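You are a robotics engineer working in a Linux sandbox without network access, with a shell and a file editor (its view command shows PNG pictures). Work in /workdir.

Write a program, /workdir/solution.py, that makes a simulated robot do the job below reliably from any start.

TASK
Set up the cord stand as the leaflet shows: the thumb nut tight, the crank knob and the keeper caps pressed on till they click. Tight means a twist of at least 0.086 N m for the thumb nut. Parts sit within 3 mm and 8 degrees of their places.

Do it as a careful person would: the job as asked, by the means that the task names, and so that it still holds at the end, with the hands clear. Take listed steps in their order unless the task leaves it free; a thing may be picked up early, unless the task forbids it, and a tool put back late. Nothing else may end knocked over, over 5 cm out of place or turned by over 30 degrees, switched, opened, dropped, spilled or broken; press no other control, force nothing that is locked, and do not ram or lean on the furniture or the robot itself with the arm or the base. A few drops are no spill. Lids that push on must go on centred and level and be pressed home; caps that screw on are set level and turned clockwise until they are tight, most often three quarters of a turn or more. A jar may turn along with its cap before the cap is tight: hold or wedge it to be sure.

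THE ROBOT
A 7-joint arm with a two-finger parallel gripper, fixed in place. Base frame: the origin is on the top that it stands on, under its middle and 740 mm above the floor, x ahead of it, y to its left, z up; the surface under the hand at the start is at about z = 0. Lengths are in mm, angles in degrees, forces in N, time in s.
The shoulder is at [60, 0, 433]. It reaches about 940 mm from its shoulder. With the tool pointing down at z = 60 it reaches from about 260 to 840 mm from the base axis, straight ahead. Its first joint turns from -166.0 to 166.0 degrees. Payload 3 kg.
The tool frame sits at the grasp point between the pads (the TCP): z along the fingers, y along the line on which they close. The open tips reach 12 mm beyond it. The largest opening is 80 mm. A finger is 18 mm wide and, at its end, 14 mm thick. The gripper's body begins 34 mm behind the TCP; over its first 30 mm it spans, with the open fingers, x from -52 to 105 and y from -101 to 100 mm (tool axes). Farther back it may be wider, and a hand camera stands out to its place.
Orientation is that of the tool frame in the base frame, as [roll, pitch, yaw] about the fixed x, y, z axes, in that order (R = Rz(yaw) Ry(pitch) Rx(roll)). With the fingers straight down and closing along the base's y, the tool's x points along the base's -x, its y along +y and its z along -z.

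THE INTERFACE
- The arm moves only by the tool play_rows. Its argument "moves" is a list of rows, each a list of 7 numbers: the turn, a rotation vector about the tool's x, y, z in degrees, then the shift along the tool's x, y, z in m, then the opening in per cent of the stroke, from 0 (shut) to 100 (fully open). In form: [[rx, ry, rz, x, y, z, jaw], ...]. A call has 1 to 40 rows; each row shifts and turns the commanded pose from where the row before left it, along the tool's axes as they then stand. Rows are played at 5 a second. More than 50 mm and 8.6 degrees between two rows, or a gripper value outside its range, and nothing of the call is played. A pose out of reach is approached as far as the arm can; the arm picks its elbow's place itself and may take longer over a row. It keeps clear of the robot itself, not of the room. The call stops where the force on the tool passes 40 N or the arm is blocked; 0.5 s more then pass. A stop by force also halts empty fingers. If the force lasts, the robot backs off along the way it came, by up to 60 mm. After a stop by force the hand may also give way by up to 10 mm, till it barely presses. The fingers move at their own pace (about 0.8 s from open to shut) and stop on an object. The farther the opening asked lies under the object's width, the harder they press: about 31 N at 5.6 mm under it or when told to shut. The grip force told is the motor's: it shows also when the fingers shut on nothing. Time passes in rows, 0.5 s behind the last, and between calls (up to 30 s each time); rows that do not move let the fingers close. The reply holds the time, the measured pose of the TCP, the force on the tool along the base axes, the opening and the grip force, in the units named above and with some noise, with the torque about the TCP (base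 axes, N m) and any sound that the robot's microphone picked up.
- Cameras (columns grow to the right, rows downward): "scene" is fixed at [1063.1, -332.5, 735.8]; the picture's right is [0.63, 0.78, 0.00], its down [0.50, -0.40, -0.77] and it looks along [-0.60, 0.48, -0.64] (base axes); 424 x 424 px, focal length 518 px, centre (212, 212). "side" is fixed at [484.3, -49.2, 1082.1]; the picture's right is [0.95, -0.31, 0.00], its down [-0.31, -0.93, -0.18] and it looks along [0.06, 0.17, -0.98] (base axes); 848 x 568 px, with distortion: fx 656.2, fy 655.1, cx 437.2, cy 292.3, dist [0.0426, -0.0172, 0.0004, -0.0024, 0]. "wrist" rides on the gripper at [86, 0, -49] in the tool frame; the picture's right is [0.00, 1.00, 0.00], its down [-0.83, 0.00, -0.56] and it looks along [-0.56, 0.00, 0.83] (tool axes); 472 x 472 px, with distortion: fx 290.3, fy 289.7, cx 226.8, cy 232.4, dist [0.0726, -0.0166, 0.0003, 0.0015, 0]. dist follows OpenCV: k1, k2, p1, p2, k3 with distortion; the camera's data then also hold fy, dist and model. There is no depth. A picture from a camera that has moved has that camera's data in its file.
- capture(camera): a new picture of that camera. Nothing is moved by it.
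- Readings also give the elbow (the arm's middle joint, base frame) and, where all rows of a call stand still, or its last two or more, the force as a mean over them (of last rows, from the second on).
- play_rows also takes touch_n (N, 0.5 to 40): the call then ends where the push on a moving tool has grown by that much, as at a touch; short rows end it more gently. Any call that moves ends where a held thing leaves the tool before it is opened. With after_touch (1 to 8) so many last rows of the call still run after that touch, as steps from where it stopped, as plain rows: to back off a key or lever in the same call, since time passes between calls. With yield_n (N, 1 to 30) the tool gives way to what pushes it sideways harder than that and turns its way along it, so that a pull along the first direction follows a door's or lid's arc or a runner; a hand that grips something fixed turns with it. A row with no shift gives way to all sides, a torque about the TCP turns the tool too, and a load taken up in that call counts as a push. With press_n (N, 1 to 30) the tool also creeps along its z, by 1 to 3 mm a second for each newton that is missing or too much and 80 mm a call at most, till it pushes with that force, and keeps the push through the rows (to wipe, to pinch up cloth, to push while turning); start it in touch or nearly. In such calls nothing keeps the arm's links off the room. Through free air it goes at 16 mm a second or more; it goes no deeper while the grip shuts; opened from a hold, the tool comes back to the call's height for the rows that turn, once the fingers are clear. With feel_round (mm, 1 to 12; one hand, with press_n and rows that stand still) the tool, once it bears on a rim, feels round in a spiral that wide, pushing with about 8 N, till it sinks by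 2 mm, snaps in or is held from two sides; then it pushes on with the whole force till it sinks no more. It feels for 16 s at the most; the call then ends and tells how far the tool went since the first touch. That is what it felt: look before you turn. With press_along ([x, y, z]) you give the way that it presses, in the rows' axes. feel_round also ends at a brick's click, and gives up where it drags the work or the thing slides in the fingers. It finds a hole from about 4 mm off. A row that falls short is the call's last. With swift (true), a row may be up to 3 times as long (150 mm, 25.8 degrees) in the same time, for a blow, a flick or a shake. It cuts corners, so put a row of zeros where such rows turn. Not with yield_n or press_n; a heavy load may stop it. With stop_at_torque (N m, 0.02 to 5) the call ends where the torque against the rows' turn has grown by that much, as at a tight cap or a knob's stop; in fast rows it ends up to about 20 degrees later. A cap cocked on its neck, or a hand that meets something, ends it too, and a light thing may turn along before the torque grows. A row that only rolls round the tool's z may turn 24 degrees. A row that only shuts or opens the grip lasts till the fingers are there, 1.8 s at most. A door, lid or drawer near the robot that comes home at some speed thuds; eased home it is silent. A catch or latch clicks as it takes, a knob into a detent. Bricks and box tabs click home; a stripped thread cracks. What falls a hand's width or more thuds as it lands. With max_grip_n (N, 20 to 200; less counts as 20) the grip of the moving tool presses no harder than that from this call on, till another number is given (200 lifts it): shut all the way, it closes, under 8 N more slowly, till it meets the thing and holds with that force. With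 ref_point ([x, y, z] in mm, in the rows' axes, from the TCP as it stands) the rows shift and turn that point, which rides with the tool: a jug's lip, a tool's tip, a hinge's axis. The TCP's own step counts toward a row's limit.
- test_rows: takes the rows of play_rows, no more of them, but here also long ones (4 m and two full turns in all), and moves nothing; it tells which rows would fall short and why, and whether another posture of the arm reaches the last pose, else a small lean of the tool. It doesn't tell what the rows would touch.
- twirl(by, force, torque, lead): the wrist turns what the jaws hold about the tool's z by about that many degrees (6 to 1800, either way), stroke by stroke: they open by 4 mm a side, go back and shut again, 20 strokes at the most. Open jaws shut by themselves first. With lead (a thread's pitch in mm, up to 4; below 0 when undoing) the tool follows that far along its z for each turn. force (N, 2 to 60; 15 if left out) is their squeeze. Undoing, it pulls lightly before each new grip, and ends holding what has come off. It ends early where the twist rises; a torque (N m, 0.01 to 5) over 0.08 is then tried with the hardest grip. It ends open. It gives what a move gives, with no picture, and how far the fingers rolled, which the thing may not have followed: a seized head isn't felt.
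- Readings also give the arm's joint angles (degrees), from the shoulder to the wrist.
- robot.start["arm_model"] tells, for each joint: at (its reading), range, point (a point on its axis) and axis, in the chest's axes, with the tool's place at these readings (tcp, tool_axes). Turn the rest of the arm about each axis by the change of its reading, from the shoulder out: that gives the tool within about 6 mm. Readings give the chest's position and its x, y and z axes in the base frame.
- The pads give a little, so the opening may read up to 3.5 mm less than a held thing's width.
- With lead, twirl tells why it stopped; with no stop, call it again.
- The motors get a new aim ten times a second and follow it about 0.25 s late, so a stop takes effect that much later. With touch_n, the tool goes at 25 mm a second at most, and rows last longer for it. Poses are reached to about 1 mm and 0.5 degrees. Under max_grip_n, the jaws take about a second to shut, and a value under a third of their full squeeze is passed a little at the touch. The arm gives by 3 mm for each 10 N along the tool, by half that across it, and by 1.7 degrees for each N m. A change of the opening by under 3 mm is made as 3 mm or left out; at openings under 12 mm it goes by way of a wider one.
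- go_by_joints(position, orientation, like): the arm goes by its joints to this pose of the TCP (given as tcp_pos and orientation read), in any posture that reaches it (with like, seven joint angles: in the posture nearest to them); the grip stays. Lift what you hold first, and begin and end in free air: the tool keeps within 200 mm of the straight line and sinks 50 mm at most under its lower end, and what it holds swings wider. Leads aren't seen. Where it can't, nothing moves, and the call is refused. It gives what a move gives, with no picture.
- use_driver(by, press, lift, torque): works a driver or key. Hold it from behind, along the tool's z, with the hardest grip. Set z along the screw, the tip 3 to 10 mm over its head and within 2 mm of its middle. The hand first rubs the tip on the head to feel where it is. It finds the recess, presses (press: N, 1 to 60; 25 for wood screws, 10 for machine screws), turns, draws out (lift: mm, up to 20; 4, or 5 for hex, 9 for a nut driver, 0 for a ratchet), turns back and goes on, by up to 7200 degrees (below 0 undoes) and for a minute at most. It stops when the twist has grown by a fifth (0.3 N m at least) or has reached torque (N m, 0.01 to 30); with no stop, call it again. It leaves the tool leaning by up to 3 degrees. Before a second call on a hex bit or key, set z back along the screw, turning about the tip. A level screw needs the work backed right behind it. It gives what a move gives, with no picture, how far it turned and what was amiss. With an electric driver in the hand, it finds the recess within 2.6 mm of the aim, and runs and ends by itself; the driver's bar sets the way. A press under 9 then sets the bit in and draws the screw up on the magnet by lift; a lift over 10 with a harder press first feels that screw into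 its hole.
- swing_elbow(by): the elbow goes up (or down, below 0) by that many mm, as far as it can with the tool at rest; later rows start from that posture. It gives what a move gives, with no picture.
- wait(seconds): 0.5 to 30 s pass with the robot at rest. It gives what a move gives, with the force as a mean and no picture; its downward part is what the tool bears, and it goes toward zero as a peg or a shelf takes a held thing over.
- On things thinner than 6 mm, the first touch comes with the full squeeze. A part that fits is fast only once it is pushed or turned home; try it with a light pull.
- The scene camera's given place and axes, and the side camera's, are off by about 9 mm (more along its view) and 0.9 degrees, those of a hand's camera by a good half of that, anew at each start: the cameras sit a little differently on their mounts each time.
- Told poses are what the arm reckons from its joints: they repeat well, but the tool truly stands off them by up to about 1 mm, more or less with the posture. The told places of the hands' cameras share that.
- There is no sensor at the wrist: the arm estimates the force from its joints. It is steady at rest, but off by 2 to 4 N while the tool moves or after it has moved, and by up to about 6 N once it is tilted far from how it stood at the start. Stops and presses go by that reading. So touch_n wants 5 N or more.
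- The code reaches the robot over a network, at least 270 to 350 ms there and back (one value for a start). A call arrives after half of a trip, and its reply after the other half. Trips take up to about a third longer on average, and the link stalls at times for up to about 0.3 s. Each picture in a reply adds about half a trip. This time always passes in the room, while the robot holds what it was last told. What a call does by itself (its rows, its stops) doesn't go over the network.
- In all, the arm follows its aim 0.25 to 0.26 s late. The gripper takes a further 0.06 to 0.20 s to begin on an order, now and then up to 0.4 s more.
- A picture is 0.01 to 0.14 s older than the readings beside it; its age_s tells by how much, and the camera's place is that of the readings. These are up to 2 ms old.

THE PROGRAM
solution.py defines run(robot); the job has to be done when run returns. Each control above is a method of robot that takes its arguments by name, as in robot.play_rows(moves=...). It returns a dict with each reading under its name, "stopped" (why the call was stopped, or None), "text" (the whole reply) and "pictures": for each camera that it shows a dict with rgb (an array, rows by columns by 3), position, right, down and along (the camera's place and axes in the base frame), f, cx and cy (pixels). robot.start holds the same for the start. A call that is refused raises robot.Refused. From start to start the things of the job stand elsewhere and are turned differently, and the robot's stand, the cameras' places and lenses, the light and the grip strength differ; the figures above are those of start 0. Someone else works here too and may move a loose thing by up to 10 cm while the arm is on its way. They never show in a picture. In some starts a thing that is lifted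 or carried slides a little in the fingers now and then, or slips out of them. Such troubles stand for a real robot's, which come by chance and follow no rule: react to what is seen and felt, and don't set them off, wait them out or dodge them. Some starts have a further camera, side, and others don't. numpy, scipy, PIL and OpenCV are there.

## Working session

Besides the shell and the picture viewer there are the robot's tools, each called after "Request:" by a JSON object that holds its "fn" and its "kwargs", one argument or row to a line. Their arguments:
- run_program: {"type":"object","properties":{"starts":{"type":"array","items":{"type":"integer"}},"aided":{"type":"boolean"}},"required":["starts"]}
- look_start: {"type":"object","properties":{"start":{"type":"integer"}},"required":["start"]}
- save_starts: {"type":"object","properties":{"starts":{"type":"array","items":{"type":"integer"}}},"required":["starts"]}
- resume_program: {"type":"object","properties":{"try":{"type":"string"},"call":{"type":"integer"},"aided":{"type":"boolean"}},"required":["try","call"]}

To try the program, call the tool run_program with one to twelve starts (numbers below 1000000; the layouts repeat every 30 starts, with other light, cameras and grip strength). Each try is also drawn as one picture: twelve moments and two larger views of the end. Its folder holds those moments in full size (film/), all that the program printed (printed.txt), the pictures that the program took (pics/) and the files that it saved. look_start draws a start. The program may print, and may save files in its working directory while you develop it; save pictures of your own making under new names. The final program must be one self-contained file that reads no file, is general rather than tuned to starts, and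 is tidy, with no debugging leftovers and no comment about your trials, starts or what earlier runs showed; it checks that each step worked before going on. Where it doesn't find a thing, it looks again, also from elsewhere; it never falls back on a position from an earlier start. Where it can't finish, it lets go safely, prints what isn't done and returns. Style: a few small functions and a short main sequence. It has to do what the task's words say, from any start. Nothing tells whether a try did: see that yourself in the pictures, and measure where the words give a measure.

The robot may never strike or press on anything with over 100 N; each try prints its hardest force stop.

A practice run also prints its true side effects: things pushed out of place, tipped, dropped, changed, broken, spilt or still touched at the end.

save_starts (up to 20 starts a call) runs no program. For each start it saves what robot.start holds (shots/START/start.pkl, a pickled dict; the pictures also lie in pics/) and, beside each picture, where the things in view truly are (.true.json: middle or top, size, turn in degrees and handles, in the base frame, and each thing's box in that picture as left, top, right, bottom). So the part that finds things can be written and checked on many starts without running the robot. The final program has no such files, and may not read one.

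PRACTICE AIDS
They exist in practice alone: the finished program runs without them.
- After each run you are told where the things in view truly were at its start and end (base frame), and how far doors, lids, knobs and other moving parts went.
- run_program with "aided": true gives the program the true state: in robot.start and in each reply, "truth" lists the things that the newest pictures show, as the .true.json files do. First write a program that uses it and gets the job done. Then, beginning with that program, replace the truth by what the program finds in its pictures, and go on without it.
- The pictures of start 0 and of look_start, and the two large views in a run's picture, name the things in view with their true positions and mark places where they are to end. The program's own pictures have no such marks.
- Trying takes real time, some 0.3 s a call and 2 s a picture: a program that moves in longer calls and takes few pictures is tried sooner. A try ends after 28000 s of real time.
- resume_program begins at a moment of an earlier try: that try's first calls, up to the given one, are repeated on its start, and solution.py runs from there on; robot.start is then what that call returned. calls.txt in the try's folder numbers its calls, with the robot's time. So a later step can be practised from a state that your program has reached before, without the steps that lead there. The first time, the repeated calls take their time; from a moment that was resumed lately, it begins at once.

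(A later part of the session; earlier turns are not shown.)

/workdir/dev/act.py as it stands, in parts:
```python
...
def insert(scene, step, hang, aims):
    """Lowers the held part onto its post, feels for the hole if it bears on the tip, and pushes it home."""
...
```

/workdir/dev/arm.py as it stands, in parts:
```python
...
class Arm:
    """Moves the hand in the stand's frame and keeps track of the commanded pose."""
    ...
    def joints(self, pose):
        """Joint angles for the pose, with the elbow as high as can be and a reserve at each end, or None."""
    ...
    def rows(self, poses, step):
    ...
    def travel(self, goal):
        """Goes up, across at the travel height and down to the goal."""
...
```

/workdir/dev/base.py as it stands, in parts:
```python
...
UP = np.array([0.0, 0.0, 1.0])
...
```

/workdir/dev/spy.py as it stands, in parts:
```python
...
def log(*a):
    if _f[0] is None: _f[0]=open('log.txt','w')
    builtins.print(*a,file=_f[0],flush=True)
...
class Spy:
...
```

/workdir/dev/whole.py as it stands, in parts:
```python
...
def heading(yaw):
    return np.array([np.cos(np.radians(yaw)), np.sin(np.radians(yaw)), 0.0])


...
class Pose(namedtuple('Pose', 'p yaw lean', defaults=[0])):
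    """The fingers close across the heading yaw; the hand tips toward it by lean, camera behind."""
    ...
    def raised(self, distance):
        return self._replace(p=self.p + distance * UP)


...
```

Request:
{"fn": "run_program", "kwargs": {
  "starts": [0,1,2,7,9,10],
  "aided": true
}}

```text
start 0: the program ran to its end; ended at 1543 s after 731 calls; force stops 0; side effects: none; picture: runs/014_start0/film.png
truly, at the start (base frame, mm): cord spool middle [211.0, 374.0, 33.0], turned -57.0 degrees; guide eye middle [245.0, 220.0, 33.0], turned 90.0 degrees; tension disc middle [683.0, 215.0, 19.0], turned 0.0 degrees; cord spool middle [411.0, 372.0, 33.0], turned 13.0 degrees; guide eye middle [315.0, 220.0, 33.0], turned 90.0 degrees; tension disc middle [738.0, 215.0, 19.0], turned 0.0 degrees; tension spring middle [813.0, 108.0, 5.0], turned -159.0 degrees; measuring wheel middle [700.0, 338.0, 21.0], turned 167.0 degrees; pinch roller middle [776.0, 62.0, 7.0], turned -99.0 degrees; thumb nut middle [493.0, 63.0, 7.0], turned 144.0 degrees; crank knob middle [792.0, 183.0, 17.0], turned 135.0 degrees; keeper cap middle [203.0, 121.0, 17.0], turned 10.0 degrees; keeper cap middle [290.0, 57.0, 8.0], turned -156.0 degrees; keeper cap middle [574.0, 51.0, 8.0], turned 3.0 degrees; cord stand leaflet middle [482.0, 513.0, 133.0], turned 2.0 degrees; cord stand base middle [505.0, 235.0, 51.0], turned 0.0 degrees
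truly, at the end (base frame, mm): cord spool middle [408.0, 273.0, 51.0], turned 64.0 degrees; guide eye middle [466.0, 266.0, 47.0], turned 0.0 degrees; tension disc middle [508.0, 235.0, 52.0], turned -120.0 degrees; cord spool middle [407.0, 197.0, 51.0], turned 74.0 degrees; guide eye middle [466.0, 205.0, 47.0], turned 180.0 degrees; tension disc middle [507.0, 235.0, 58.0], turned 15.0 degrees; tension spring middle [813.0, 108.0, 5.0], turned -159.0 degrees; measuring wheel middle [585.0, 255.0, 61.0], turned 1.0 degrees; pinch roller middle [586.0, 201.0, 56.0], turned 20.0 degrees; thumb nut middle [507.0, 235.0, 83.0], turned 96.0 degrees; crank knob middle [793.0, 182.0, 17.0], turned 135.0 degrees; keeper cap middle [203.0, 121.0, 17.0], turned 10.0 degrees; keeper cap middle [407.0, 197.0, 88.0], turned -1.0 degrees; keeper cap middle [407.0, 273.0, 88.0], turned 93.0 degrees; red runner middle [85.0, 340.0, 20.0], turned 0.0 degrees; brass ferrule middle [-5.0, 335.0, 27.0], turned 0.0 degrees
spring the hand has no room or does not reach there
spring the hand has no room or does not reach there
spring the hand has no room or does not reach there
crank knob the hand has no room or does not reach there
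crank knob the hand has no room or does not reach there
crank knob the hand has no room or does not reach there
keeper cap the arm was stopped on its way
keeper cap the arm found no way
keeper cap the arm found no way

start 1: the program ran to its end; ended at 1662 s after 792 calls; force stops 0; side effects: none; picture: runs/014_start1/film.png
truly, at the start (base frame, mm): cord spool middle [402.0, -171.0, 37.0], turned 98.0 degrees; guide eye middle [270.0, -195.0, 33.0], turned 0.0 degrees; tension disc middle [265.0, -633.0, 19.0], turned -90.0 degrees; cord spool middle [380.0, -248.0, 37.0], turned 14.0 degrees; guide eye middle [270.0, -265.0, 33.0], turned 0.0 degrees; tension disc middle [265.0, -688.0, 19.0], turned -90.0 degrees; tension spring middle [147.0, -807.0, 8.0], turned 52.0 degrees; measuring wheel middle [350.0, -663.0, 21.0], turned -90.0 degrees; pinch roller middle [218.0, -692.0, 16.0], turned -75.0 degrees; thumb nut middle [104.0, -432.0, 7.0], turned 114.0 degrees; crank knob middle [177.0, -714.0, 17.0], turned 13.0 degrees; keeper cap middle [61.0, -215.0, 8.0], turned -52.0 degrees; keeper cap middle [281.0, -157.0, 17.0], turned -109.0 degrees; keeper cap middle [53.0, -466.0, 8.0], turned 77.0 degrees; cord stand leaflet middle [552.0, -407.0, 133.0], turned -89.0 degrees; green handle middle [485.0, -40.0, 30.0], turned -90.0 degrees
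truly, at the end (base frame, mm): cord spool middle [324.0, -358.0, 51.0], turned 128.0 degrees; guide eye middle [316.0, -416.0, 47.0], turned -90.0 degrees; tension disc middle [286.0, -457.0, 52.0], turned 150.0 degrees; cord spool middle [248.0, -358.0, 51.0], turned 74.0 degrees; guide eye middle [256.0, -416.0, 47.0], turned 90.0 degrees; tension disc middle [286.0, -457.0, 58.0], turned 150.0 degrees; tension spring middle [286.0, -457.0, 69.0], turned 55.0 degrees; measuring wheel middle [305.0, -535.0, 61.0], turned -91.0 degrees; pinch roller middle [251.0, -535.0, 56.0], turned -45.0 degrees; thumb nut middle [285.0, -457.0, 83.0], turned 94.0 degrees; crank knob middle [305.0, -563.0, 74.0], turned 122.0 degrees; keeper cap middle [305.0, -535.0, 81.0], turned 43.0 degrees; keeper cap middle [247.0, -357.0, 88.0], turned -105.0 degrees; keeper cap middle [323.0, -357.0, 88.0], turned 152.0 degrees; cord stand base middle [285.0, -455.0, 51.0], turned -90.0 degrees; cord stand parts board middle [285.0, -455.0, 10.0], turned -90.0 degrees
keeper cap the fingers met something
keeper cap the fingers met something

start 2: the program ran to its end; ended at 1786 s after 828 calls; force stops 0; side effects: none; picture: runs/014_start2/film.png
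truly, at the start (base frame, mm): cord spool middle [779.0, 307.0, 37.0], turned 26.0 degrees; guide eye middle [689.0, 378.0, 33.0], turned -45.0 degrees; tension disc middle [376.0, 72.0, 19.0], turned -135.0 degrees; cord spool middle [674.0, 152.0, 33.0], turned -162.0 degrees; guide eye middle [640.0, 329.0, 33.0], turned -45.0 degrees; tension disc middle [337.0, 33.0, 19.0], turned -135.0 degrees; tension spring middle [247.0, 97.0, 8.0], turned -101.0 degrees; measuring wheel middle [441.0, -26.0, 21.0], turned -86.0 degrees; pinch roller middle [234.0, -35.0, 7.0], turned -42.0 degrees; thumb nut middle [348.0, 205.0, 7.0], turned -55.0 degrees; crank knob middle [279.0, 71.0, 17.0], turned -12.0 degrees; keeper cap middle [609.0, 511.0, 8.0], turned 15.0 degrees; keeper cap middle [604.0, 434.0, 17.0], turned -69.0 degrees; keeper cap middle [392.0, 222.0, 17.0], turned 47.0 degrees
truly, at the end (base frame, mm): cord spool middle [613.0, 226.0, 51.0], turned -165.0 degrees; guide eye middle [566.0, 191.0, 47.0], turned 45.0 degrees; tension disc middle [515.0, 182.0, 52.0], turned -135.0 degrees; cord spool middle [460.0, 414.0, 25.0], turned -137.0 degrees; guide eye middle [524.0, 233.0, 47.0], turned -135.0 degrees; tension disc middle [515.0, 182.0, 58.0], turned -75.0 degrees; tension spring middle [247.0, 97.0, 8.0], turned -101.0 degrees; measuring wheel middle [474.0, 113.0, 61.0], turned -134.0 degrees; pinch roller middle [436.0, 151.0, 56.0], turned 111.0 degrees; thumb nut middle [515.0, 182.0, 83.0], turned 5.0 degrees; crank knob middle [455.0, 93.0, 74.0], turned -163.0 degrees; keeper cap middle [474.0, 113.0, 81.0], turned 93.0 degrees; keeper cap middle [559.0, 280.0, 88.0], turned -159.0 degrees; keeper cap middle [613.0, 226.0, 88.0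], turned 153.0 degrees; cord stand base middle [517.0, 184.0, 51.0], turned -135.0 degrees; cord stand parts board middle [517.0, 184.0, 10.0], turned -135.0 degrees
spring the spring is not in the fingers
spring the hand has no room or does not reach there
spring the hand has no room or does not reach there
pinch roller the arm was stopped on its way
pinch roller the arm was stopped on its way
cord spool the arm was stopped on its way
cord spool the fingers met something
cord spool the fingers met something
cord spool the fingers met something

start 7: the program ran to its end; ended at 1566 s after 722 calls; force stops 1, the hardest at 40 N; side effects: none; picture: runs/014_start7/film.png
truly, at the start (base frame, mm): cord spool middle [737.0, 269.0, 37.0], turned -135.0 degrees; guide eye middle [689.0, 308.0, 33.0], turned -45.0 degrees; tension disc middle [376.0, 2.0, 19.0], turned -135.0 degrees; cord spool middle [692.0, 198.0, 37.0], turned -135.0 degrees; guide eye middle [640.0, 258.0, 33.0], turned -45.0 degrees; tension disc middle [337.0, -37.0, 19.0], turned -135.0 degrees; tension spring middle [266.0, -80.0, 5.0], turned -45.0 degrees; measuring wheel middle [415.0, -80.0, 21.0], turned -135.0 degrees; pinch roller middle [180.0, 30.0, 7.0], turned -17.0 degrees; thumb nut middle [479.0, 257.0, 10.0], turned 0.0 degrees; crank knob middle [218.0, -43.0, 8.0], turned -176.0 degrees; keeper cap middle [670.0, 500.0, 8.0], turned -170.0 degrees; keeper cap middle [683.0, 397.0, 8.0], turned 13.0 degrees; keeper cap middle [383.0, 143.0, 17.0], turned -116.0 degrees
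truly, at the end (base frame, mm): cord spool middle [560.0, 209.0, 51.0], turned 0.0 degrees; guide eye middle [567.0, 120.0, 47.0], turned 45.0 degrees; tension disc middle [516.0, 111.0, 52.0], turned -99.0 degrees; cord spool middle [613.0, 156.0, 51.0], turned -90.0 degrees; guide eye middle [524.0, 163.0, 47.0], turned -135.0 degrees; tension disc middle [515.0, 111.0, 58.0], turned -75.0 degrees; tension spring middle [266.0, -80.0, 5.0], turned -45.0 degrees; measuring wheel middle [474.0, 42.0, 61.0], turned -135.0 degrees; pinch roller middle [180.0, 30.0, 7.0], turned -17.0 degrees; thumb nut middle [515.0, 112.0, 83.0], turned 64.0 degrees; crank knob middle [218.0, -43.0, 8.0], turned -176.0 degrees; keeper cap middle [559.0, 209.0, 88.0], turned 54.0 degrees; keeper cap middle [613.0, 156.0, 88.0], turned 134.0 degrees; keeper cap middle [474.0, 42.0, 81.0], turned -41.0 degrees; cord stand base middle [517.0, 113.0, 51.0], turned -135.0 degrees; cord stand parts board middle [517.0, 113.0, 10.0], turned -135.0 degrees
guide eye the arm was stopped on its way
spring the hand has no room or does not reach there
spring the hand has no room or does not reach there
spring the hand has no room or does not reach there
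pinch roller the arm was stopped on its way
pinch roller the arm was stopped on its way
pinch roller the arm was stopped on its way
crank knob the hand has no room or does not reach there
crank knob the hand has no room or does not reach there
crank knob the hand has no room or does not reach there

start 9: the program ran to its end; ended at 931 s after 417 calls; force stops 0; side effects: none; picture: runs/014_start9/film.png
truly, at the start (base frame, mm): cord spool middle [607.0, 150.0, 37.0], turned -152.0 degrees; guide eye middle [548.0, 166.0, 33.0], turned -45.0 degrees; tension disc middle [235.0, -140.0, 19.0], turned -135.0 degrees; cord spool middle [542.0, -26.0, 37.0], turned 144.0 degrees; guide eye middle [499.0, 117.0, 33.0], turned -45.0 degrees; tension disc middle [196.0, -179.0, 19.0], turned -135.0 degrees; tension spring middle [53.0, -307.0, 8.0], turned -163.0 degrees; measuring wheel middle [274.0, -221.0, 21.0], turned -135.0 degrees; pinch roller middle [52.0, -193.0, 7.0], turned -176.0 degrees; thumb nut middle [313.0, 158.0, 7.0], turned 99.0 degrees; crank knob middle [133.0, -256.0, 8.0], turned -138.0 degrees; keeper cap middle [403.0, 293.0, 8.0], turned -157.0 degrees; keeper cap middle [472.0, 286.0, 8.0], turned -69.0 degrees; keeper cap middle [424.0, 184.0, 17.0], turned 33.0 degrees; cord stand leaflet middle [518.0, -275.0, 133.0], turned -137.0 degrees; cord stand base middle [375.0, -28.0, 51.0], turned -135.0 degrees
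truly, at the end (base frame, mm): cord spool middle [606.0, 150.0, 37.0], turned -152.0 degrees; guide eye middle [424.0, -21.0, 47.0], turned -135.0 degrees; tension disc middle [235.0, -140.0, 19.0], turned -135.0 degrees; cord spool middle [542.0, -26.0, 37.0], turned 144.0 degrees; guide eye middle [382.0, 22.0, 47.0], turned 45.0 degrees; tension disc middle [196.0, -179.0, 19.0], turned -135.0 degrees; tension spring middle [53.0, -307.0, 8.0], turned -163.0 degrees; measuring wheel middle [273.0, -221.0, 21.0], turned -135.0 degrees; pinch roller middle [52.0, -193.0, 7.0], turned -176.0 degrees; thumb nut middle [373.0, -30.0, 83.0], turned -22.0 degrees; crank knob middle [133.0, -256.0, 8.0], turned -138.0 degrees; keeper cap middle [403.0, 293.0, 8.0], turned -157.0 degrees; keeper cap middle [472.0, 286.0, 8.0], turned -69.0 degrees; keeper cap middle [424.0, 184.0, 17.0], turned 33.0 degrees; blue cloth middle [252.0, -499.0, 22.0], its own corners [[255.0, -533.0, 9.0], [156.0, -603.0, 10.0], [251.0, -575.0, 25.0], [255.0, -388.0, 1.0]], 21% lying open; cord stand base middle [374.0, -28.0, 51.0], turned -135.0 degrees
tension disc the fingers met something
tension disc the fingers met something
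tension disc the fingers met something
tension disc the fingers met something
tension disc the fingers met something
tension disc the fingers met something
spring the hand has no room or does not reach there
spring the hand has no room or does not reach there
spring the hand has no room or does not reach there
pinch roller the pinch roller is not in the fingers
pinch roller the arm found no way
pinch roller the arm found no way
measuring wheel the arm found no way
measuring wheel the arm found no way
measuring wheel the arm found no way
crank knob the arm found no way
crank knob the arm found no way
crank knob the arm found no way
cord spool the arm found no way
cord spool the arm found no way
cord spool the arm found no way
cord spool the arm found no way
cord spool the arm found no way
cord spool the arm found no way
keeper cap the arm found no way
keeper cap the arm found no way
keeper cap the arm found no way
keeper cap the arm found no way
keeper cap the arm found no way
keeper cap the arm found no way
keeper cap the arm found no way
keeper cap the arm found no way
keeper cap the arm found no way

start 10: the program ran to its end; ended at 535 s after 304 calls; force stops 0; side effects: none; picture: runs/014_start10/film.png
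truly, at the start (base frame, mm): cord spool middle [778.0, 309.0, 37.0], turned 36.0 degrees; guide eye middle [689.0, 379.0, 33.0], turned -45.0 degrees; tension disc middle [376.0, 72.0, 19.0], turned -135.0 degrees; cord spool middle [658.0, 134.0, 33.0], turned -153.0 degrees; guide eye middle [640.0, 329.0, 33.0], turned -45.0 degrees; tension disc middle [337.0, 33.0, 19.0], turned -135.0 degrees; tension spring middle [254.0, -22.0, 8.0], turned -13.0 degrees; measuring wheel middle [433.0, -32.0, 21.0], turned 94.0 degrees; pinch roller middle [171.0, 105.0, 7.0], turned -154.0 degrees; thumb nut middle [481.0, 388.0, 7.0], turned -41.0 degrees; crank knob middle [299.0, 16.0, 17.0], turned -87.0 degrees; keeper cap middle [656.0, 419.0, 17.0], turned 176.0 degrees; keeper cap middle [601.0, 501.0, 8.0], turned -38.0 degrees; keeper cap middle [522.0, 414.0, 8.0], turned -154.0 degrees; cord stand leaflet middle [707.0, -7.0, 133.0], turned -135.0 degrees; blue cloth middle [394.0, -287.0, 22.0], its own corners [[397.0, -321.0, 9.0], [298.0, -390.0, 10.0], [393.0, -363.0, 25.0], [396.0, -176.0, 1.0]], 21% lying open
truly, at the end (base frame, mm): cord spool middle [779.0, 309.0, 37.0], turned 36.0 degrees; guide eye middle [566.0, 191.0, 47.0], turned 45.0 degrees; tension disc middle [515.0, 183.0, 52.0], turned -135.0 degrees; cord spool middle [659.0, 134.0, 33.0], turned -153.0 degrees; guide eye middle [523.0, 234.0, 47.0], turned -135.0 degrees; tension disc middle [515.0, 183.0, 58.0], turned -105.0 degrees; tension spring middle [254.0, -22.0, 8.0], turned -13.0 degrees; measuring wheel middle [433.0, -32.0, 21.0], turned 94.0 degrees; pinch roller middle [171.0, 105.0, 7.0], turned -154.0 degrees; thumb nut middle [481.0, 388.0, 7.0], turned -41.0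 degrees; crank knob middle [300.0, 14.0, 17.0], turned -87.0 degrees; keeper cap middle [656.0, 419.0, 17.0], turned 176.0 degrees; keeper cap middle [601.0, 501.0, 8.0], turned -38.0 degrees; keeper cap middle [522.0, 414.0, 8.0], turned -154.0 degrees; blue cloth middle [394.0, -287.0, 22.0], its own corners [[397.0, -321.0, 9.0], [298.0, -390.0, 10.0], [393.0, -363.0, 25.0], [396.0, -176.0, 1.0]], 21% lying open; cord stand base middle [516.0, 184.0, 51.0], turned -135.0 degrees
spring the arm was stopped on its way
spring the arm found no way
spring the arm found no way
thumb nut the arm found no way
thumb nut the arm found no way
thumb nut the arm found no way
pinch roller the arm found no way
pinch roller the arm found no way
pinch roller the arm found no way
measuring wheel the arm found no way
measuring wheel the arm found no way
measuring wheel the arm found no way
crank knob the arm found no way
crank knob the arm found no way
crank knob the arm found no way
cord spool the arm found no way
cord spool the arm found no way
cord spool the arm found no way
cord spool the arm found no way
cord spool the arm found no way
cord spool the arm found no way
keeper cap the arm found no way
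keeper cap the arm found no way
keeper cap the arm found no way
keeper cap the arm found no way
keeper cap the arm found no way
keeper cap the arm found no way
keeper cap the arm found no way
keeper cap the arm found no way
keeper cap the arm found no way
```

```bash
cd /workdir; for s in 0 1 2 7 9 10; do echo "=== $s"; grep -E "NEW" runs/014_start$s/log.txt | head -12; grep -m4 -B3 -E "^! (take|inspect|set_down|insert)" runs/014_start$s/log.txt | grep -E "^!|reach,|stopped|> take" | sed -E 's/out of reach, approached as far as the arm can//; s/ \(1 is at the shoulder\)//' | cut -c1-250; done
```

```text
=== 0
  NEW spool [ -30.  -238.8   28. ] 0 [call 477]
  NEW cap [  29.9 -200.7    8. ] 0 [call 670]
   #722 play_rows 5  t=1528 [205.7, 123.0, 92.1] F [-0.1, 0.6, 0.0] gap 80.0 J [43, 20, 10, 173, 52, 3, -30] [": row 4 (row 4: the arm would meet the robot's body; short by 5.0 mm and 0.0 degrees)"]
! take TROUBLE the arm was stopped on its way
   #725 play_rows 4  t=1534 [205.7, 123.0, 135.8] F [-0.6, 0.2, -2.6] gap 80.0 J [140, 30, -73, 174, 76, 39, -41] [": row 1 (row 1: the arm would meet the robot's body; short by 6.0 mm and 0.0 degrees)"]
! inspect TROUBLE the arm found no way
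   #728 play_rows 4  t=1540 [205.7, 123.3, 135.8] F [-0.6, 0.3, -2.5] gap 80.0 J [140, 30, -73, 174, 76, 39, -40] [": row 1 (row 1: the arm would meet the robot's body; short by 20.0 mm and 0.0 degrees)"]
! inspect TROUBLE the arm found no way
=== 1
  NEW spring [ 120.3 -200.2    8. ] 0 [call 233]
  NEW knob [ 120.3 -193.2   13. ] 0 [call 439]
  NEW cap [   0.3 -199.3    8. ] 0 [call 643]
   #698 play_rows 6 {'touch_n': 12} t=1470 [61.6, -215.3, 38.3] F [-0.2, 1.4, 1.4] gap 40.0 J [-89, 36, -1, 169, -2, -15, 2] [": row 5 (row 5: the arm would meet the robot's body; short by 4.0 mm and 0.0 degrees)"]
! take TROUBLE the fingers met something
   #718 play_rows 6 {'touch_n': 12} t=1516 [61.7, -214.7, 38.2] F [0.7, -0.2, 1.9] gap 40.0 J [-88, 36, -3, 169, -5, -15, 5] [": row 5 (row 5: the arm would meet the robot's body; short by 4.0 mm and 0.0 degrees)"]
! take TROUBLE the fingers met something
=== 2
  NEW roller [ -29.8 -220.2    7. ] 0 [call 363]
  NEW knob [ -30.5 -212.4   13. ] 0 [call 485]
  NEW spool [-138.7 -163.6   28. ] 0 [call 551]
  NEW spool [-135.1 -134.6   36. ] 26 [call 573]
  NEW spool [-135.1 -153.    28. ] 0 [call 581]
  NEW spool [-139.4 -205.3   26. ] 90 [call 581]
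  NEW spool [-123.1 -206.    26. ] 90 [call 599]
  NEW spool [-124.5 -203.2   25. ] 90 [call 666]
! take TROUBLE the spring is not in the fingers
   #310 play_rows 6  t=751 [243.1, -36.7, 90.0] F [3.9, -1.2, 0.3] gap 80.1 J [1, 20, 3, 170, 73, 8, -39] [": row 5 (row 5: the arm would meet the robot's body; short by 14.0 mm and 0.0 degrees)"]
! take TROUBLE the arm was stopped on its way
   #327 play_rows 6  t=809 [242.5, -37.2, 89.8] F [2.3, 0.0, 0.9] gap 80.1 J [0, 21, 4, 170, 73, 7, -40] [": row 5 (row 5: the arm would meet the robot's body; short by 14.0 mm and 0.0 degrees)"]
! take TROUBLE the arm was stopped on its way
   #546 go_by_joints 0  t=1257 [481.9, 387.4, 211.3] F [0.4, -0.1, 0.7] gap 6.3 J [42, 22, 0, 126, 6, 28, -40] ['heard: thud', 'stopped: the held thing left the tool; the commanded pose is now the measured one']
! set_down TROUBLE the arm was stopped on its way
=== 7
  NEW nut [ -90.5 -241.8    7. ] 0 [call 279]
  NEW cap [ -89.8 -239.6    8. ] 0 [call 643]
   #39 go_by_joints 0  t=72 [525.6, 66.2, 123.4] F [0.5, 3.3, 0.8] gap 80.0 J [4, 36, 9, 115, -22, 64, 21] ['stops so far: 1, the hardest at 40 N', 'stopped: the force on the tool passed its limit at 40 N (the readings are from after the stop); the c
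! inspect TROUBLE the arm was stopped on its way
   #334 play_rows 5  t=788 [194.0, 33.4, 110.0] F [3.5, 2.1, 0.9] gap 79.8 J [28, 20, -1, 165, -20, 45, 2] [": row 3 (row 3: the arm would meet the robot's body; short by 8.0 mm and 0.0 degrees)", 'stops so far: 1, the hardest at 40 N']
! take TROUBLE the arm was stopped on its way
   #351 play_rows 5  t=835 [193.4, 32.4, 110.2] F [1.7, 2.0, 0.4] gap 79.8 J [28, 20, -2, 165, -19, 45, 2] [": row 3 (row 3: the arm would meet the robot's body; short by 8.0 mm and 0.0 degrees)", 'stops so far: 1, the hardest at 40 N']
! take TROUBLE the arm was stopped on its way
   #368 play_rows 5  t=885 [193.5, 33.2, 109.4] F [1.3, 2.8, 0.8] gap 79.8 J [27, 20, -1, 165, -20, 45, 2] [": row 3 (row 3: the arm would meet the robot's body; short by 8.0 mm and 0.0 degrees)", 'stops so far: 1, the hardest at 40 N']
! take TROUBLE the arm was stopped on its way
=== 9
   #137 play_rows 6 {'touch_n': 12} t=258 [233.3, -140.3, 70.3] F [-0.4, -1.1, 1.8] gap 49.9 J [-28, 29, 2, 156, 129, 5, -51] [": row 2 (row 2: the arm would meet the robot's body; short by 5.0 mm and 0.0 degrees)"]
! take TROUBLE the fingers met something
   #157 play_rows 6 {'touch_n': 12} t=303 [233.8, -139.4, 70.0] F [-0.2, -0.1, 1.1] gap 49.9 J [-28, 29, 2, 156, 130, 5, -51] [": row 2 (row 2: the arm would meet the robot's body; short by 5.0 mm and 0.0 degrees)"]
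! take TROUBLE the fingers met something
   #177 play_rows 6 {'touch_n': 12} t=349 [233.9, -139.5, 70.5] F [-0.5, -0.3, 2.3] gap 49.9 J [-27, 29, 2, 156, 129, 5, -50] [": row 2 (row 2: the arm would meet the robot's body; short by 5.0 mm and 0.0 degrees)"]
! take TROUBLE the fingers met something
   #197 play_rows 6 {'touch_n': 12} t=393 [233.3, -139.5, 70.4] F [0.7, 0.2, 1.2] gap 49.9 J [-28, 29, 2, 156, 129, 5, -50] [": row 2 (row 2: the arm would meet the robot's body; short by 5.0 mm and 0.0 degrees)"]
! take TROUBLE the fingers met something
=== 10
   #214 play_rows 5  t=412 [258.4, -21.8, 85.7] F [1.6, -1.8, 0.3] gap 80.0 J [-19, 22, -1, 167, 97, 36, -15] [": row 4 (row 4: the arm would meet the robot's body; short by 6.0 mm and 0.0 degrees)"]
! take TROUBLE the arm was stopped on its way
   #217 play_rows 5  t=418 [258.6, -21.6, 85.9] F [1.8, -1.6, 0.3] gap 80.0 J [-19, 22, -1, 167, 97, 36, -15] [": row 1 (row 1: the arm would meet the robot's body; short by 20.0 mm and 0.0 degrees)"]
! inspect TROUBLE the arm found no way
   #220 play_rows 5  t=423 [258.6, -21.6, 85.9] F [1.7, -1.7, 0.1] gap 80.0 J [-19, 22, -1, 167, 97, 36, -15] [": row 1 (row 1: the arm would meet the robot's body; short by 20.0 mm and 0.0 degrees)"]
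! inspect TROUBLE the arm found no way
   #223 play_rows 5  t=427 [258.6, -21.6, 85.9] F [1.8, -1.5, 0.3] gap 80.0 J [-19, 22, -1, 167, 97, 36, -15] [": row 1 (row 1: the arm would meet the robot's body; short by 20.0 mm and 0.0 degrees)"]
! inspect TROUBLE the arm found no way
```

```bash
cd /workdir && grep -E "^calib|#3[5-9] |#4[0-4] " runs/014_start7/log.txt | cut -c1-420; sed -n '36,41p' runs/014_start7/calls.txt | cut -c1-400; echo; grep -E "#13[2-7] |> take  tension" runs/014_start9/log.txt | head -7| cut -c1-200; echo;  grep -E "#21[0-4] |> take  spring" runs/014_start10/log.txt | cut -c1-200; echo; grep -E "#(30[6-9]|310) |> take  pinch" runs/014_start2/log.txt | cut -c1-200; grep -E "#(33[0-4]) |> take  pinch" runs/014_start7/log.txt | cut -c1-200; ls runs/014_start7/film
```

```text
   #35 go_by_joints 0  t=57 [279.6, 187.5, 200.2] F [0.2, 1.5, 0.6] gap 80.0 J [39, -4, 2, 163, 0, 41, 0] 
   #37 go_by_joints 0  t=65 [-147.4, -107.4, 200.3] F [2.5, 0.9, 1.7] gap 80.0 J [-144, -6, -9, 166, -1, 50, -179] 
calib [516.88, 113.01, -0.0, 224.99, -1.41, 3.91, -3.61, -0.15, -0.48, 0.15]
   #39 go_by_joints 0  t=72 [525.6, 66.2, 123.4] F [0.5, 3.3, 0.8] gap 80.0 J [4, 36, 9, 115, -22, 64, 21] ['stops so far: 1, the hardest at 40 N', 'stopped: the force on the tool passed its limit at 40 N (the readings are from after the stop); the commanded pose is now the measured one']
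   #40 play_rows 2  t=74 [523.5, 73.4, 151.5] F [3.3, 1.7, -1.2] gap 80.0 J [4, 33, 10, 117, -21, 66, 20] ['stops so far: 1, the hardest at 40 N']
   #41 play_rows 1  t=75 [523.7, 73.2, 151.3] F [3.2, 1.9, -0.8] gap 80.0 J [4, 33, 10, 116, -21, 67, 20] ['stops so far: 1, the hardest at 40 N']
   #42 play_rows 1  t=76 [521.4, 78.3, 167.5] F [2.0, 2.9, -1.5] gap 80.0 J [4, 30, 10, 117, -20, 68, 20] ['stops so far: 1, the hardest at 40 N']
   #43 go_by_joints 0  t=78 [676.6, 323.9, 169.9] F [0.4, 0.2, 1.4] gap 80.0 J [28, 45, 0, 91, 0, 44, 77] ['stops so far: 1, the hardest at 40 N']
   #44 play_rows 1  t=80 [676.2, 323.7, 157.0] F [0.1, 0.5, 1.5] gap 80.0 J [28, 47, 0, 90, 0, 43, 77] ['stops so far: 1, the hardest at 40 N']
36 57.4 s capture
37 64.8 s go_by_joints
38 65.1 s capture
39 72.3 s go_by_joints
40 73.5 s play_rows
41 74.6 s play_rows

> take  tension disc@[177.8 -20.4  19. ] t0 az0 P([177.8 -20.4  29.7] y30 l5) [call 131]
   #132 play_rows 3  t=246 [290.4, -203.2, 170.7] F [-1.3, -0.4, -1.2] gap 80.0 J [-40, 2, -2, 166, 5, 22, -172] 
   #133 go_by_joints 0  t=253 [296.2, -189.8, 169.7] F [-1.0, 0.0, 0.1] gap 80.0 J [-29, 1, -6, 170, 25, 12, 45] 
   #134 play_rows 5  t=255 [233.9, -139.7, 75.2] F [-0.2, -0.1, 2.0] gap 80.0 J [-29, 28, 3, 156, 128, 5, -50] 
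   #136 play_rows 1  t=257 [233.5, -140.1, 75.0] F [0.0, -0.5, 1.8] gap 49.9 J [-29, 28, 3, 156, 128, 5, -50] 
   #137 play_rows 6 {'touch_n': 12} t=258 [233.3, -140.3, 70.3] F [-0.4, -1.1, 1.8] gap 49.9 J [-28, 29, 2, 156, 129, 5, -51] ["out of reach, approached as far as the arm can: row 2 (row 2: the arm wo
> take  tension disc@[177.8 -20.1  19. ] t0 az0 P([177.8 -20.1  29.7] y30 l5) [call 151]

   #210 play_rows 3  t=394 [325.8, -48.0, 118.1] F [-0.1, 0.4, 0.3] gap 80.0 J [-12, 13, 1, 163, 8, 23, -177] 
> take  spring@[331.1 -39.4   8. ] t0 az0 P([331.1 -39.4  16. ] y30 l35) [call 211]
   #212 play_rows 3  t=404 [325.8, -48.5, 170.2] F [1.2, 0.3, -0.7] gap 80.0 J [-11, 1, 0, 166, 6, 34, -175] 
   #213 go_by_joints 0  t=410 [334.4, -30.2, 169.9] F [0.9, -2.1, -0.5] gap 80.0 J [-13, 1, -4, 168, 73, 37, 19] 
   #214 play_rows 5  t=412 [258.4, -21.8, 85.7] F [1.6, -1.8, 0.3] gap 80.0 J [-19, 22, -1, 167, 97, 36, -15] ["out of reach, approached as far as the arm can: row 4 (row 4: the arm would meet the rob

   #306 play_rows 3  t=731 [301.0, -70.8, 117.1] F [0.0, 2.0, 0.6] gap 80.1 J [-3, 13, -11, 166, 19, 22, -185] 
> take  pinch roller@[353.5 -44.8   7. ] t0 az0 P([353.5 -44.8  14.9] y105 l15) [call 307]
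   #308 play_rows 3  t=743 [301.0, -71.3, 170.2] F [2.4, 0.1, -2.9] gap 80.1 J [-1, -2, -16, 169, 5, 33, -175] 
   #309 go_by_joints 0  t=749 [312.2, -50.6, 169.8] F [3.3, 0.6, -0.4] gap 80.1 J [-4, -3, -8, 172, 10, 26, 9] 
   #310 play_rows 6  t=751 [243.1, -36.7, 90.0] F [3.9, -1.2, 0.3] gap 80.1 J [1, 20, 3, 170, 73, 8, -39] ["out of reach, approached as far as the arm can: row 5 (row 5: the arm would meet the robot's
> take  pinch roller@[353.7 -44.7   7. ] t0 az0 P([353.7 -44.7  14.9] y105 l15) [call 324]
> take  pinch roller@[353.6 -45.    7. ] t0 az0 P([353.6 -45.   14.9] y150 l15) [call 341]
> take  pinch roller@[ -29.5 -220.3    7. ] t0 az0 P([ -29.5 -220.3   13.5] y120 l0) [call 371]
   #330 play_rows 3  t=772 [305.0, 28.9, 116.9] F [0.2, -0.2, -0.2] gap 79.8 J [3, 15, 2, 160, 4, 35, -178] ['stops so far: 1, the hardest at 40 N']
> take  pinch roller@[ 296.5 -178.7    7. ] t0 az0 P([ 296.5 -178.7   15.6] y-180 l50) [call 331]
   #332 play_rows 3  t=781 [304.4, 29.0, 170.0] F [-0.7, -0.7, -0.8] gap 79.8 J [3, 3, 2, 163, 4, 44, -177] ['stops so far: 1, the hardest at 40 N']
   #333 go_by_joints 0  t=786 [219.7, 39.5, 170.1] F [0.6, 2.6, 0.0] gap 79.8 J [27, 6, 0, 165, -16, 58, -3] ['stops so far: 1, the hardest at 40 N']
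   #334 play_rows 5  t=788 [194.0, 33.4, 110.0] F [3.5, 2.1, 0.9] gap 79.8 J [28, 20, -1, 165, -20, 45, 2] ["out of reach, approached as far as the arm can: row 3 (row 3: the arm would meet the robot'
> take  pinch roller@[ 296.6 -178.7    7. ] t0 az0 P([ 296.6 -178.7   15.6] y-180 l50) [call 348]
> take  pinch roller@[ 296.6 -178.7    7. ] t0 az0 P([ 296.6 -178.7   15.6] y-180 l50) [call 365]
00_0s.png
01_46s.png
02_85s.png
03_146s.png
04_229s.png
05_321s.png
06_510s.png
07_749s.png
08_924s.png
09_1144s.png
10_1334s.png
11_1566s.png
```

```bash
cd /workdir && cat > solution.py <<'EOF'
import sys,pickle
sys.path.insert(0,'/workdir/dev')
from arm import *
from spy import Spy,log
def run(robot):
    robot=Spy(robot,False); arm=Arm(robot)
    def P(r,b,z,rel,lean=0): return Pose(r*heading(b)+z*UP,b+rel,lean)
    for b in (10,):
      for rel,leans in ((0,(0,10,20,30,40,50)),(180,(0,-10,-20,-35)),(90,(0,)),(45,(0,20,35,50)),(135,(-20,-35)),(-45,(35,)),(70,(35,50))):
        for lean in leans:
            try: arm.travel(P(420,b,170,rel,lean))
            except Trouble as e: log(rel,lean,e); continue
            out=''
            for r in (160,170,180,190,200,210,220,230,240,260,280,300,320):
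                g=P(r,b,16,rel,lean)
                t=robot.test_rows(moves=arm.rows([P(max(r+60,300),b,100,rel,lean),g.raised(20),g],40))
                s=t.get('would fall short') or ''; tx=t['text']
                c='.' if not s else ('B' if 'body' in tx else 'J')
                if 'another posture' in tx: c=c.lower()
                out+=c+('+' if arm.joints(g) is not None else ' ')+' '
            log(f'b{b} rel{rel:4} lean{lean:4}  {out}')
    log(t['text'])
EOF
```

```text
(no output)
```

Request:
{"fn": "run_program", "kwargs": {
  "starts": [7]
}}

```text
start 7: the program ran to its end; ended at 142 s after 280 calls; force stops 0; side effects: none; picture: runs/015_start7/film.png
truly, at the start (base frame, mm): cord spool middle [737.0, 269.0, 37.0], turned -135.0 degrees; guide eye middle [689.0, 308.0, 33.0], turned -45.0 degrees; tension disc middle [376.0, 2.0, 19.0], turned -135.0 degrees; cord spool middle [692.0, 198.0, 37.0], turned -135.0 degrees; guide eye middle [640.0, 258.0, 33.0], turned -45.0 degrees; tension disc middle [337.0, -37.0, 19.0], turned -135.0 degrees; tension spring middle [266.0, -80.0, 5.0], turned -45.0 degrees; measuring wheel middle [415.0, -80.0, 21.0], turned -135.0 degrees; pinch roller middle [180.0, 30.0, 7.0], turned -17.0 degrees; thumb nut middle [479.0, 257.0, 10.0], turned 0.0 degrees; crank knob middle [218.0, -43.0, 8.0], turned -176.0 degrees; keeper cap middle [670.0, 500.0, 8.0], turned -170.0 degrees; keeper cap middle [683.0, 397.0, 8.0], turned 13.0 degrees; keeper cap middle [383.0, 143.0, 17.0], turned -116.0 degrees
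truly, at the end (base frame, mm): cord spool middle [737.0, 269.0, 37.0], turned -135.0 degrees; guide eye middle [689.0, 308.0, 33.0], turned -45.0 degrees; tension disc middle [376.0, 2.0, 19.0], turned -135.0 degrees; cord spool middle [692.0, 198.0, 37.0], turned -135.0 degrees; guide eye middle [640.0, 258.0, 33.0], turned -45.0 degrees; tension disc middle [337.0, -37.0, 19.0], turned -135.0 degrees; tension spring middle [266.0, -80.0, 5.0], turned -45.0 degrees; measuring wheel middle [415.0, -80.0, 21.0], turned -135.0 degrees; pinch roller middle [180.0, 30.0, 7.0], turned -17.0 degrees; thumb nut middle [479.0, 257.0, 10.0], turned 0.0 degrees; crank knob middle [218.0, -43.0, 8.0], turned -176.0 degrees; keeper cap middle [670.0, 500.0, 8.0], turned -170.0 degrees; keeper cap middle [683.0, 397.0, 8.0], turned 13.0 degrees; keeper cap middle [383.0, 143.0, 17.0], turned -116.0 degrees; cord stand base middle [516.0, 113.0, 51.0], turned -135.0 degrees; cord stand parts board middle [516.0, 113.0, 10.0], turned -135.0 degrees
```

```bash
cd /workdir && echo "                       160 170180190200210220230240260280300320"; cat runs/015_start7/log.txt
```

```text
                       160 170180190200210220230240260280300320
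b10 rel   0 lean   0  B  B  B  B  B  B  B  B  B  B  .  .  .+ 
b10 rel   0 lean  10  B  B  B  B  B  B  B+ B+ B+ .+ .+ .+ .+ 
b10 rel   0 lean  20  B+ B+ B+ B+ B+ B+ B+ b+ .+ .+ .+ .+ .+ 
b10 rel   0 lean  30  B+ B+ B+ B+ B+ B+ .+ .+ .+ .+ .+ .+ .+ 
b10 rel   0 lean  40  B+ B+ B+ B+ .+ .+ .+ .+ .+ .+ .+ .+ .+ 
b10 rel   0 lean  50  B+ B+ .+ .+ .+ .+ .+ .+ .+ .+ .+ .+ .+ 
b10 rel 180 lean   0  B  B  B  B  B  .  .  .  .  .  .  .  .+ 
b10 rel 180 lean -10  B  B  B  B  .  .  .+ .+ .+ .+ .+ .+ .+ 
b10 rel 180 lean -20  B+ B+ B+ .+ .+ .+ .+ .+ .+ .+ .+ .+ .+ 
b10 rel 180 lean -35  B+ .+ .+ .+ .+ .+ .+ .+ .+ .+ .+ .+ .+ 
b10 rel  90 lean   0  B  B  B  B  B  B  B  B  B  j  .  .  .+ 
b10 rel  45 lean   0  B  B  B  B  B  B  B  B  B  .  .  .  .+ 
b10 rel  45 lean  20  B  B+ B+ B+ B+ B+ B+ B+ .+ .+ .+ .+ .+ 
b10 rel  45 lean  35  B+ B+ B+ B+ B+ B+ B+ .+ .+ .+ .+ .+ .+ 
b10 rel  45 lean  50  B+ B+ B+ B+ B+ b+ .+ .+ .+ .+ .+ .+ .+ 
b10 rel 135 lean -20  B  B  B+ B+ B+ .+ .+ .+ .+ .+ .+ .+ .+ 
b10 rel 135 lean -35  B+ B+ B+ B+ .+ .+ .+ .+ .+ .+ .+ .+ .+ 
b10 rel -45 lean  35  B+ B+ B+ B+ .+ .+ .+ .+ .+ .+ .+ .+ .+ 
b10 rel  70 lean  35  B+ B+ B+ B+ B+ B+ B+ B+ B+ .+ .+ .+ .+ 
b10 rel  70 lean  50  B+ B+ B+ B+ B+ B+ B+ B+ B+ .+ .+ .+ .+ 
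every row is in reach
```

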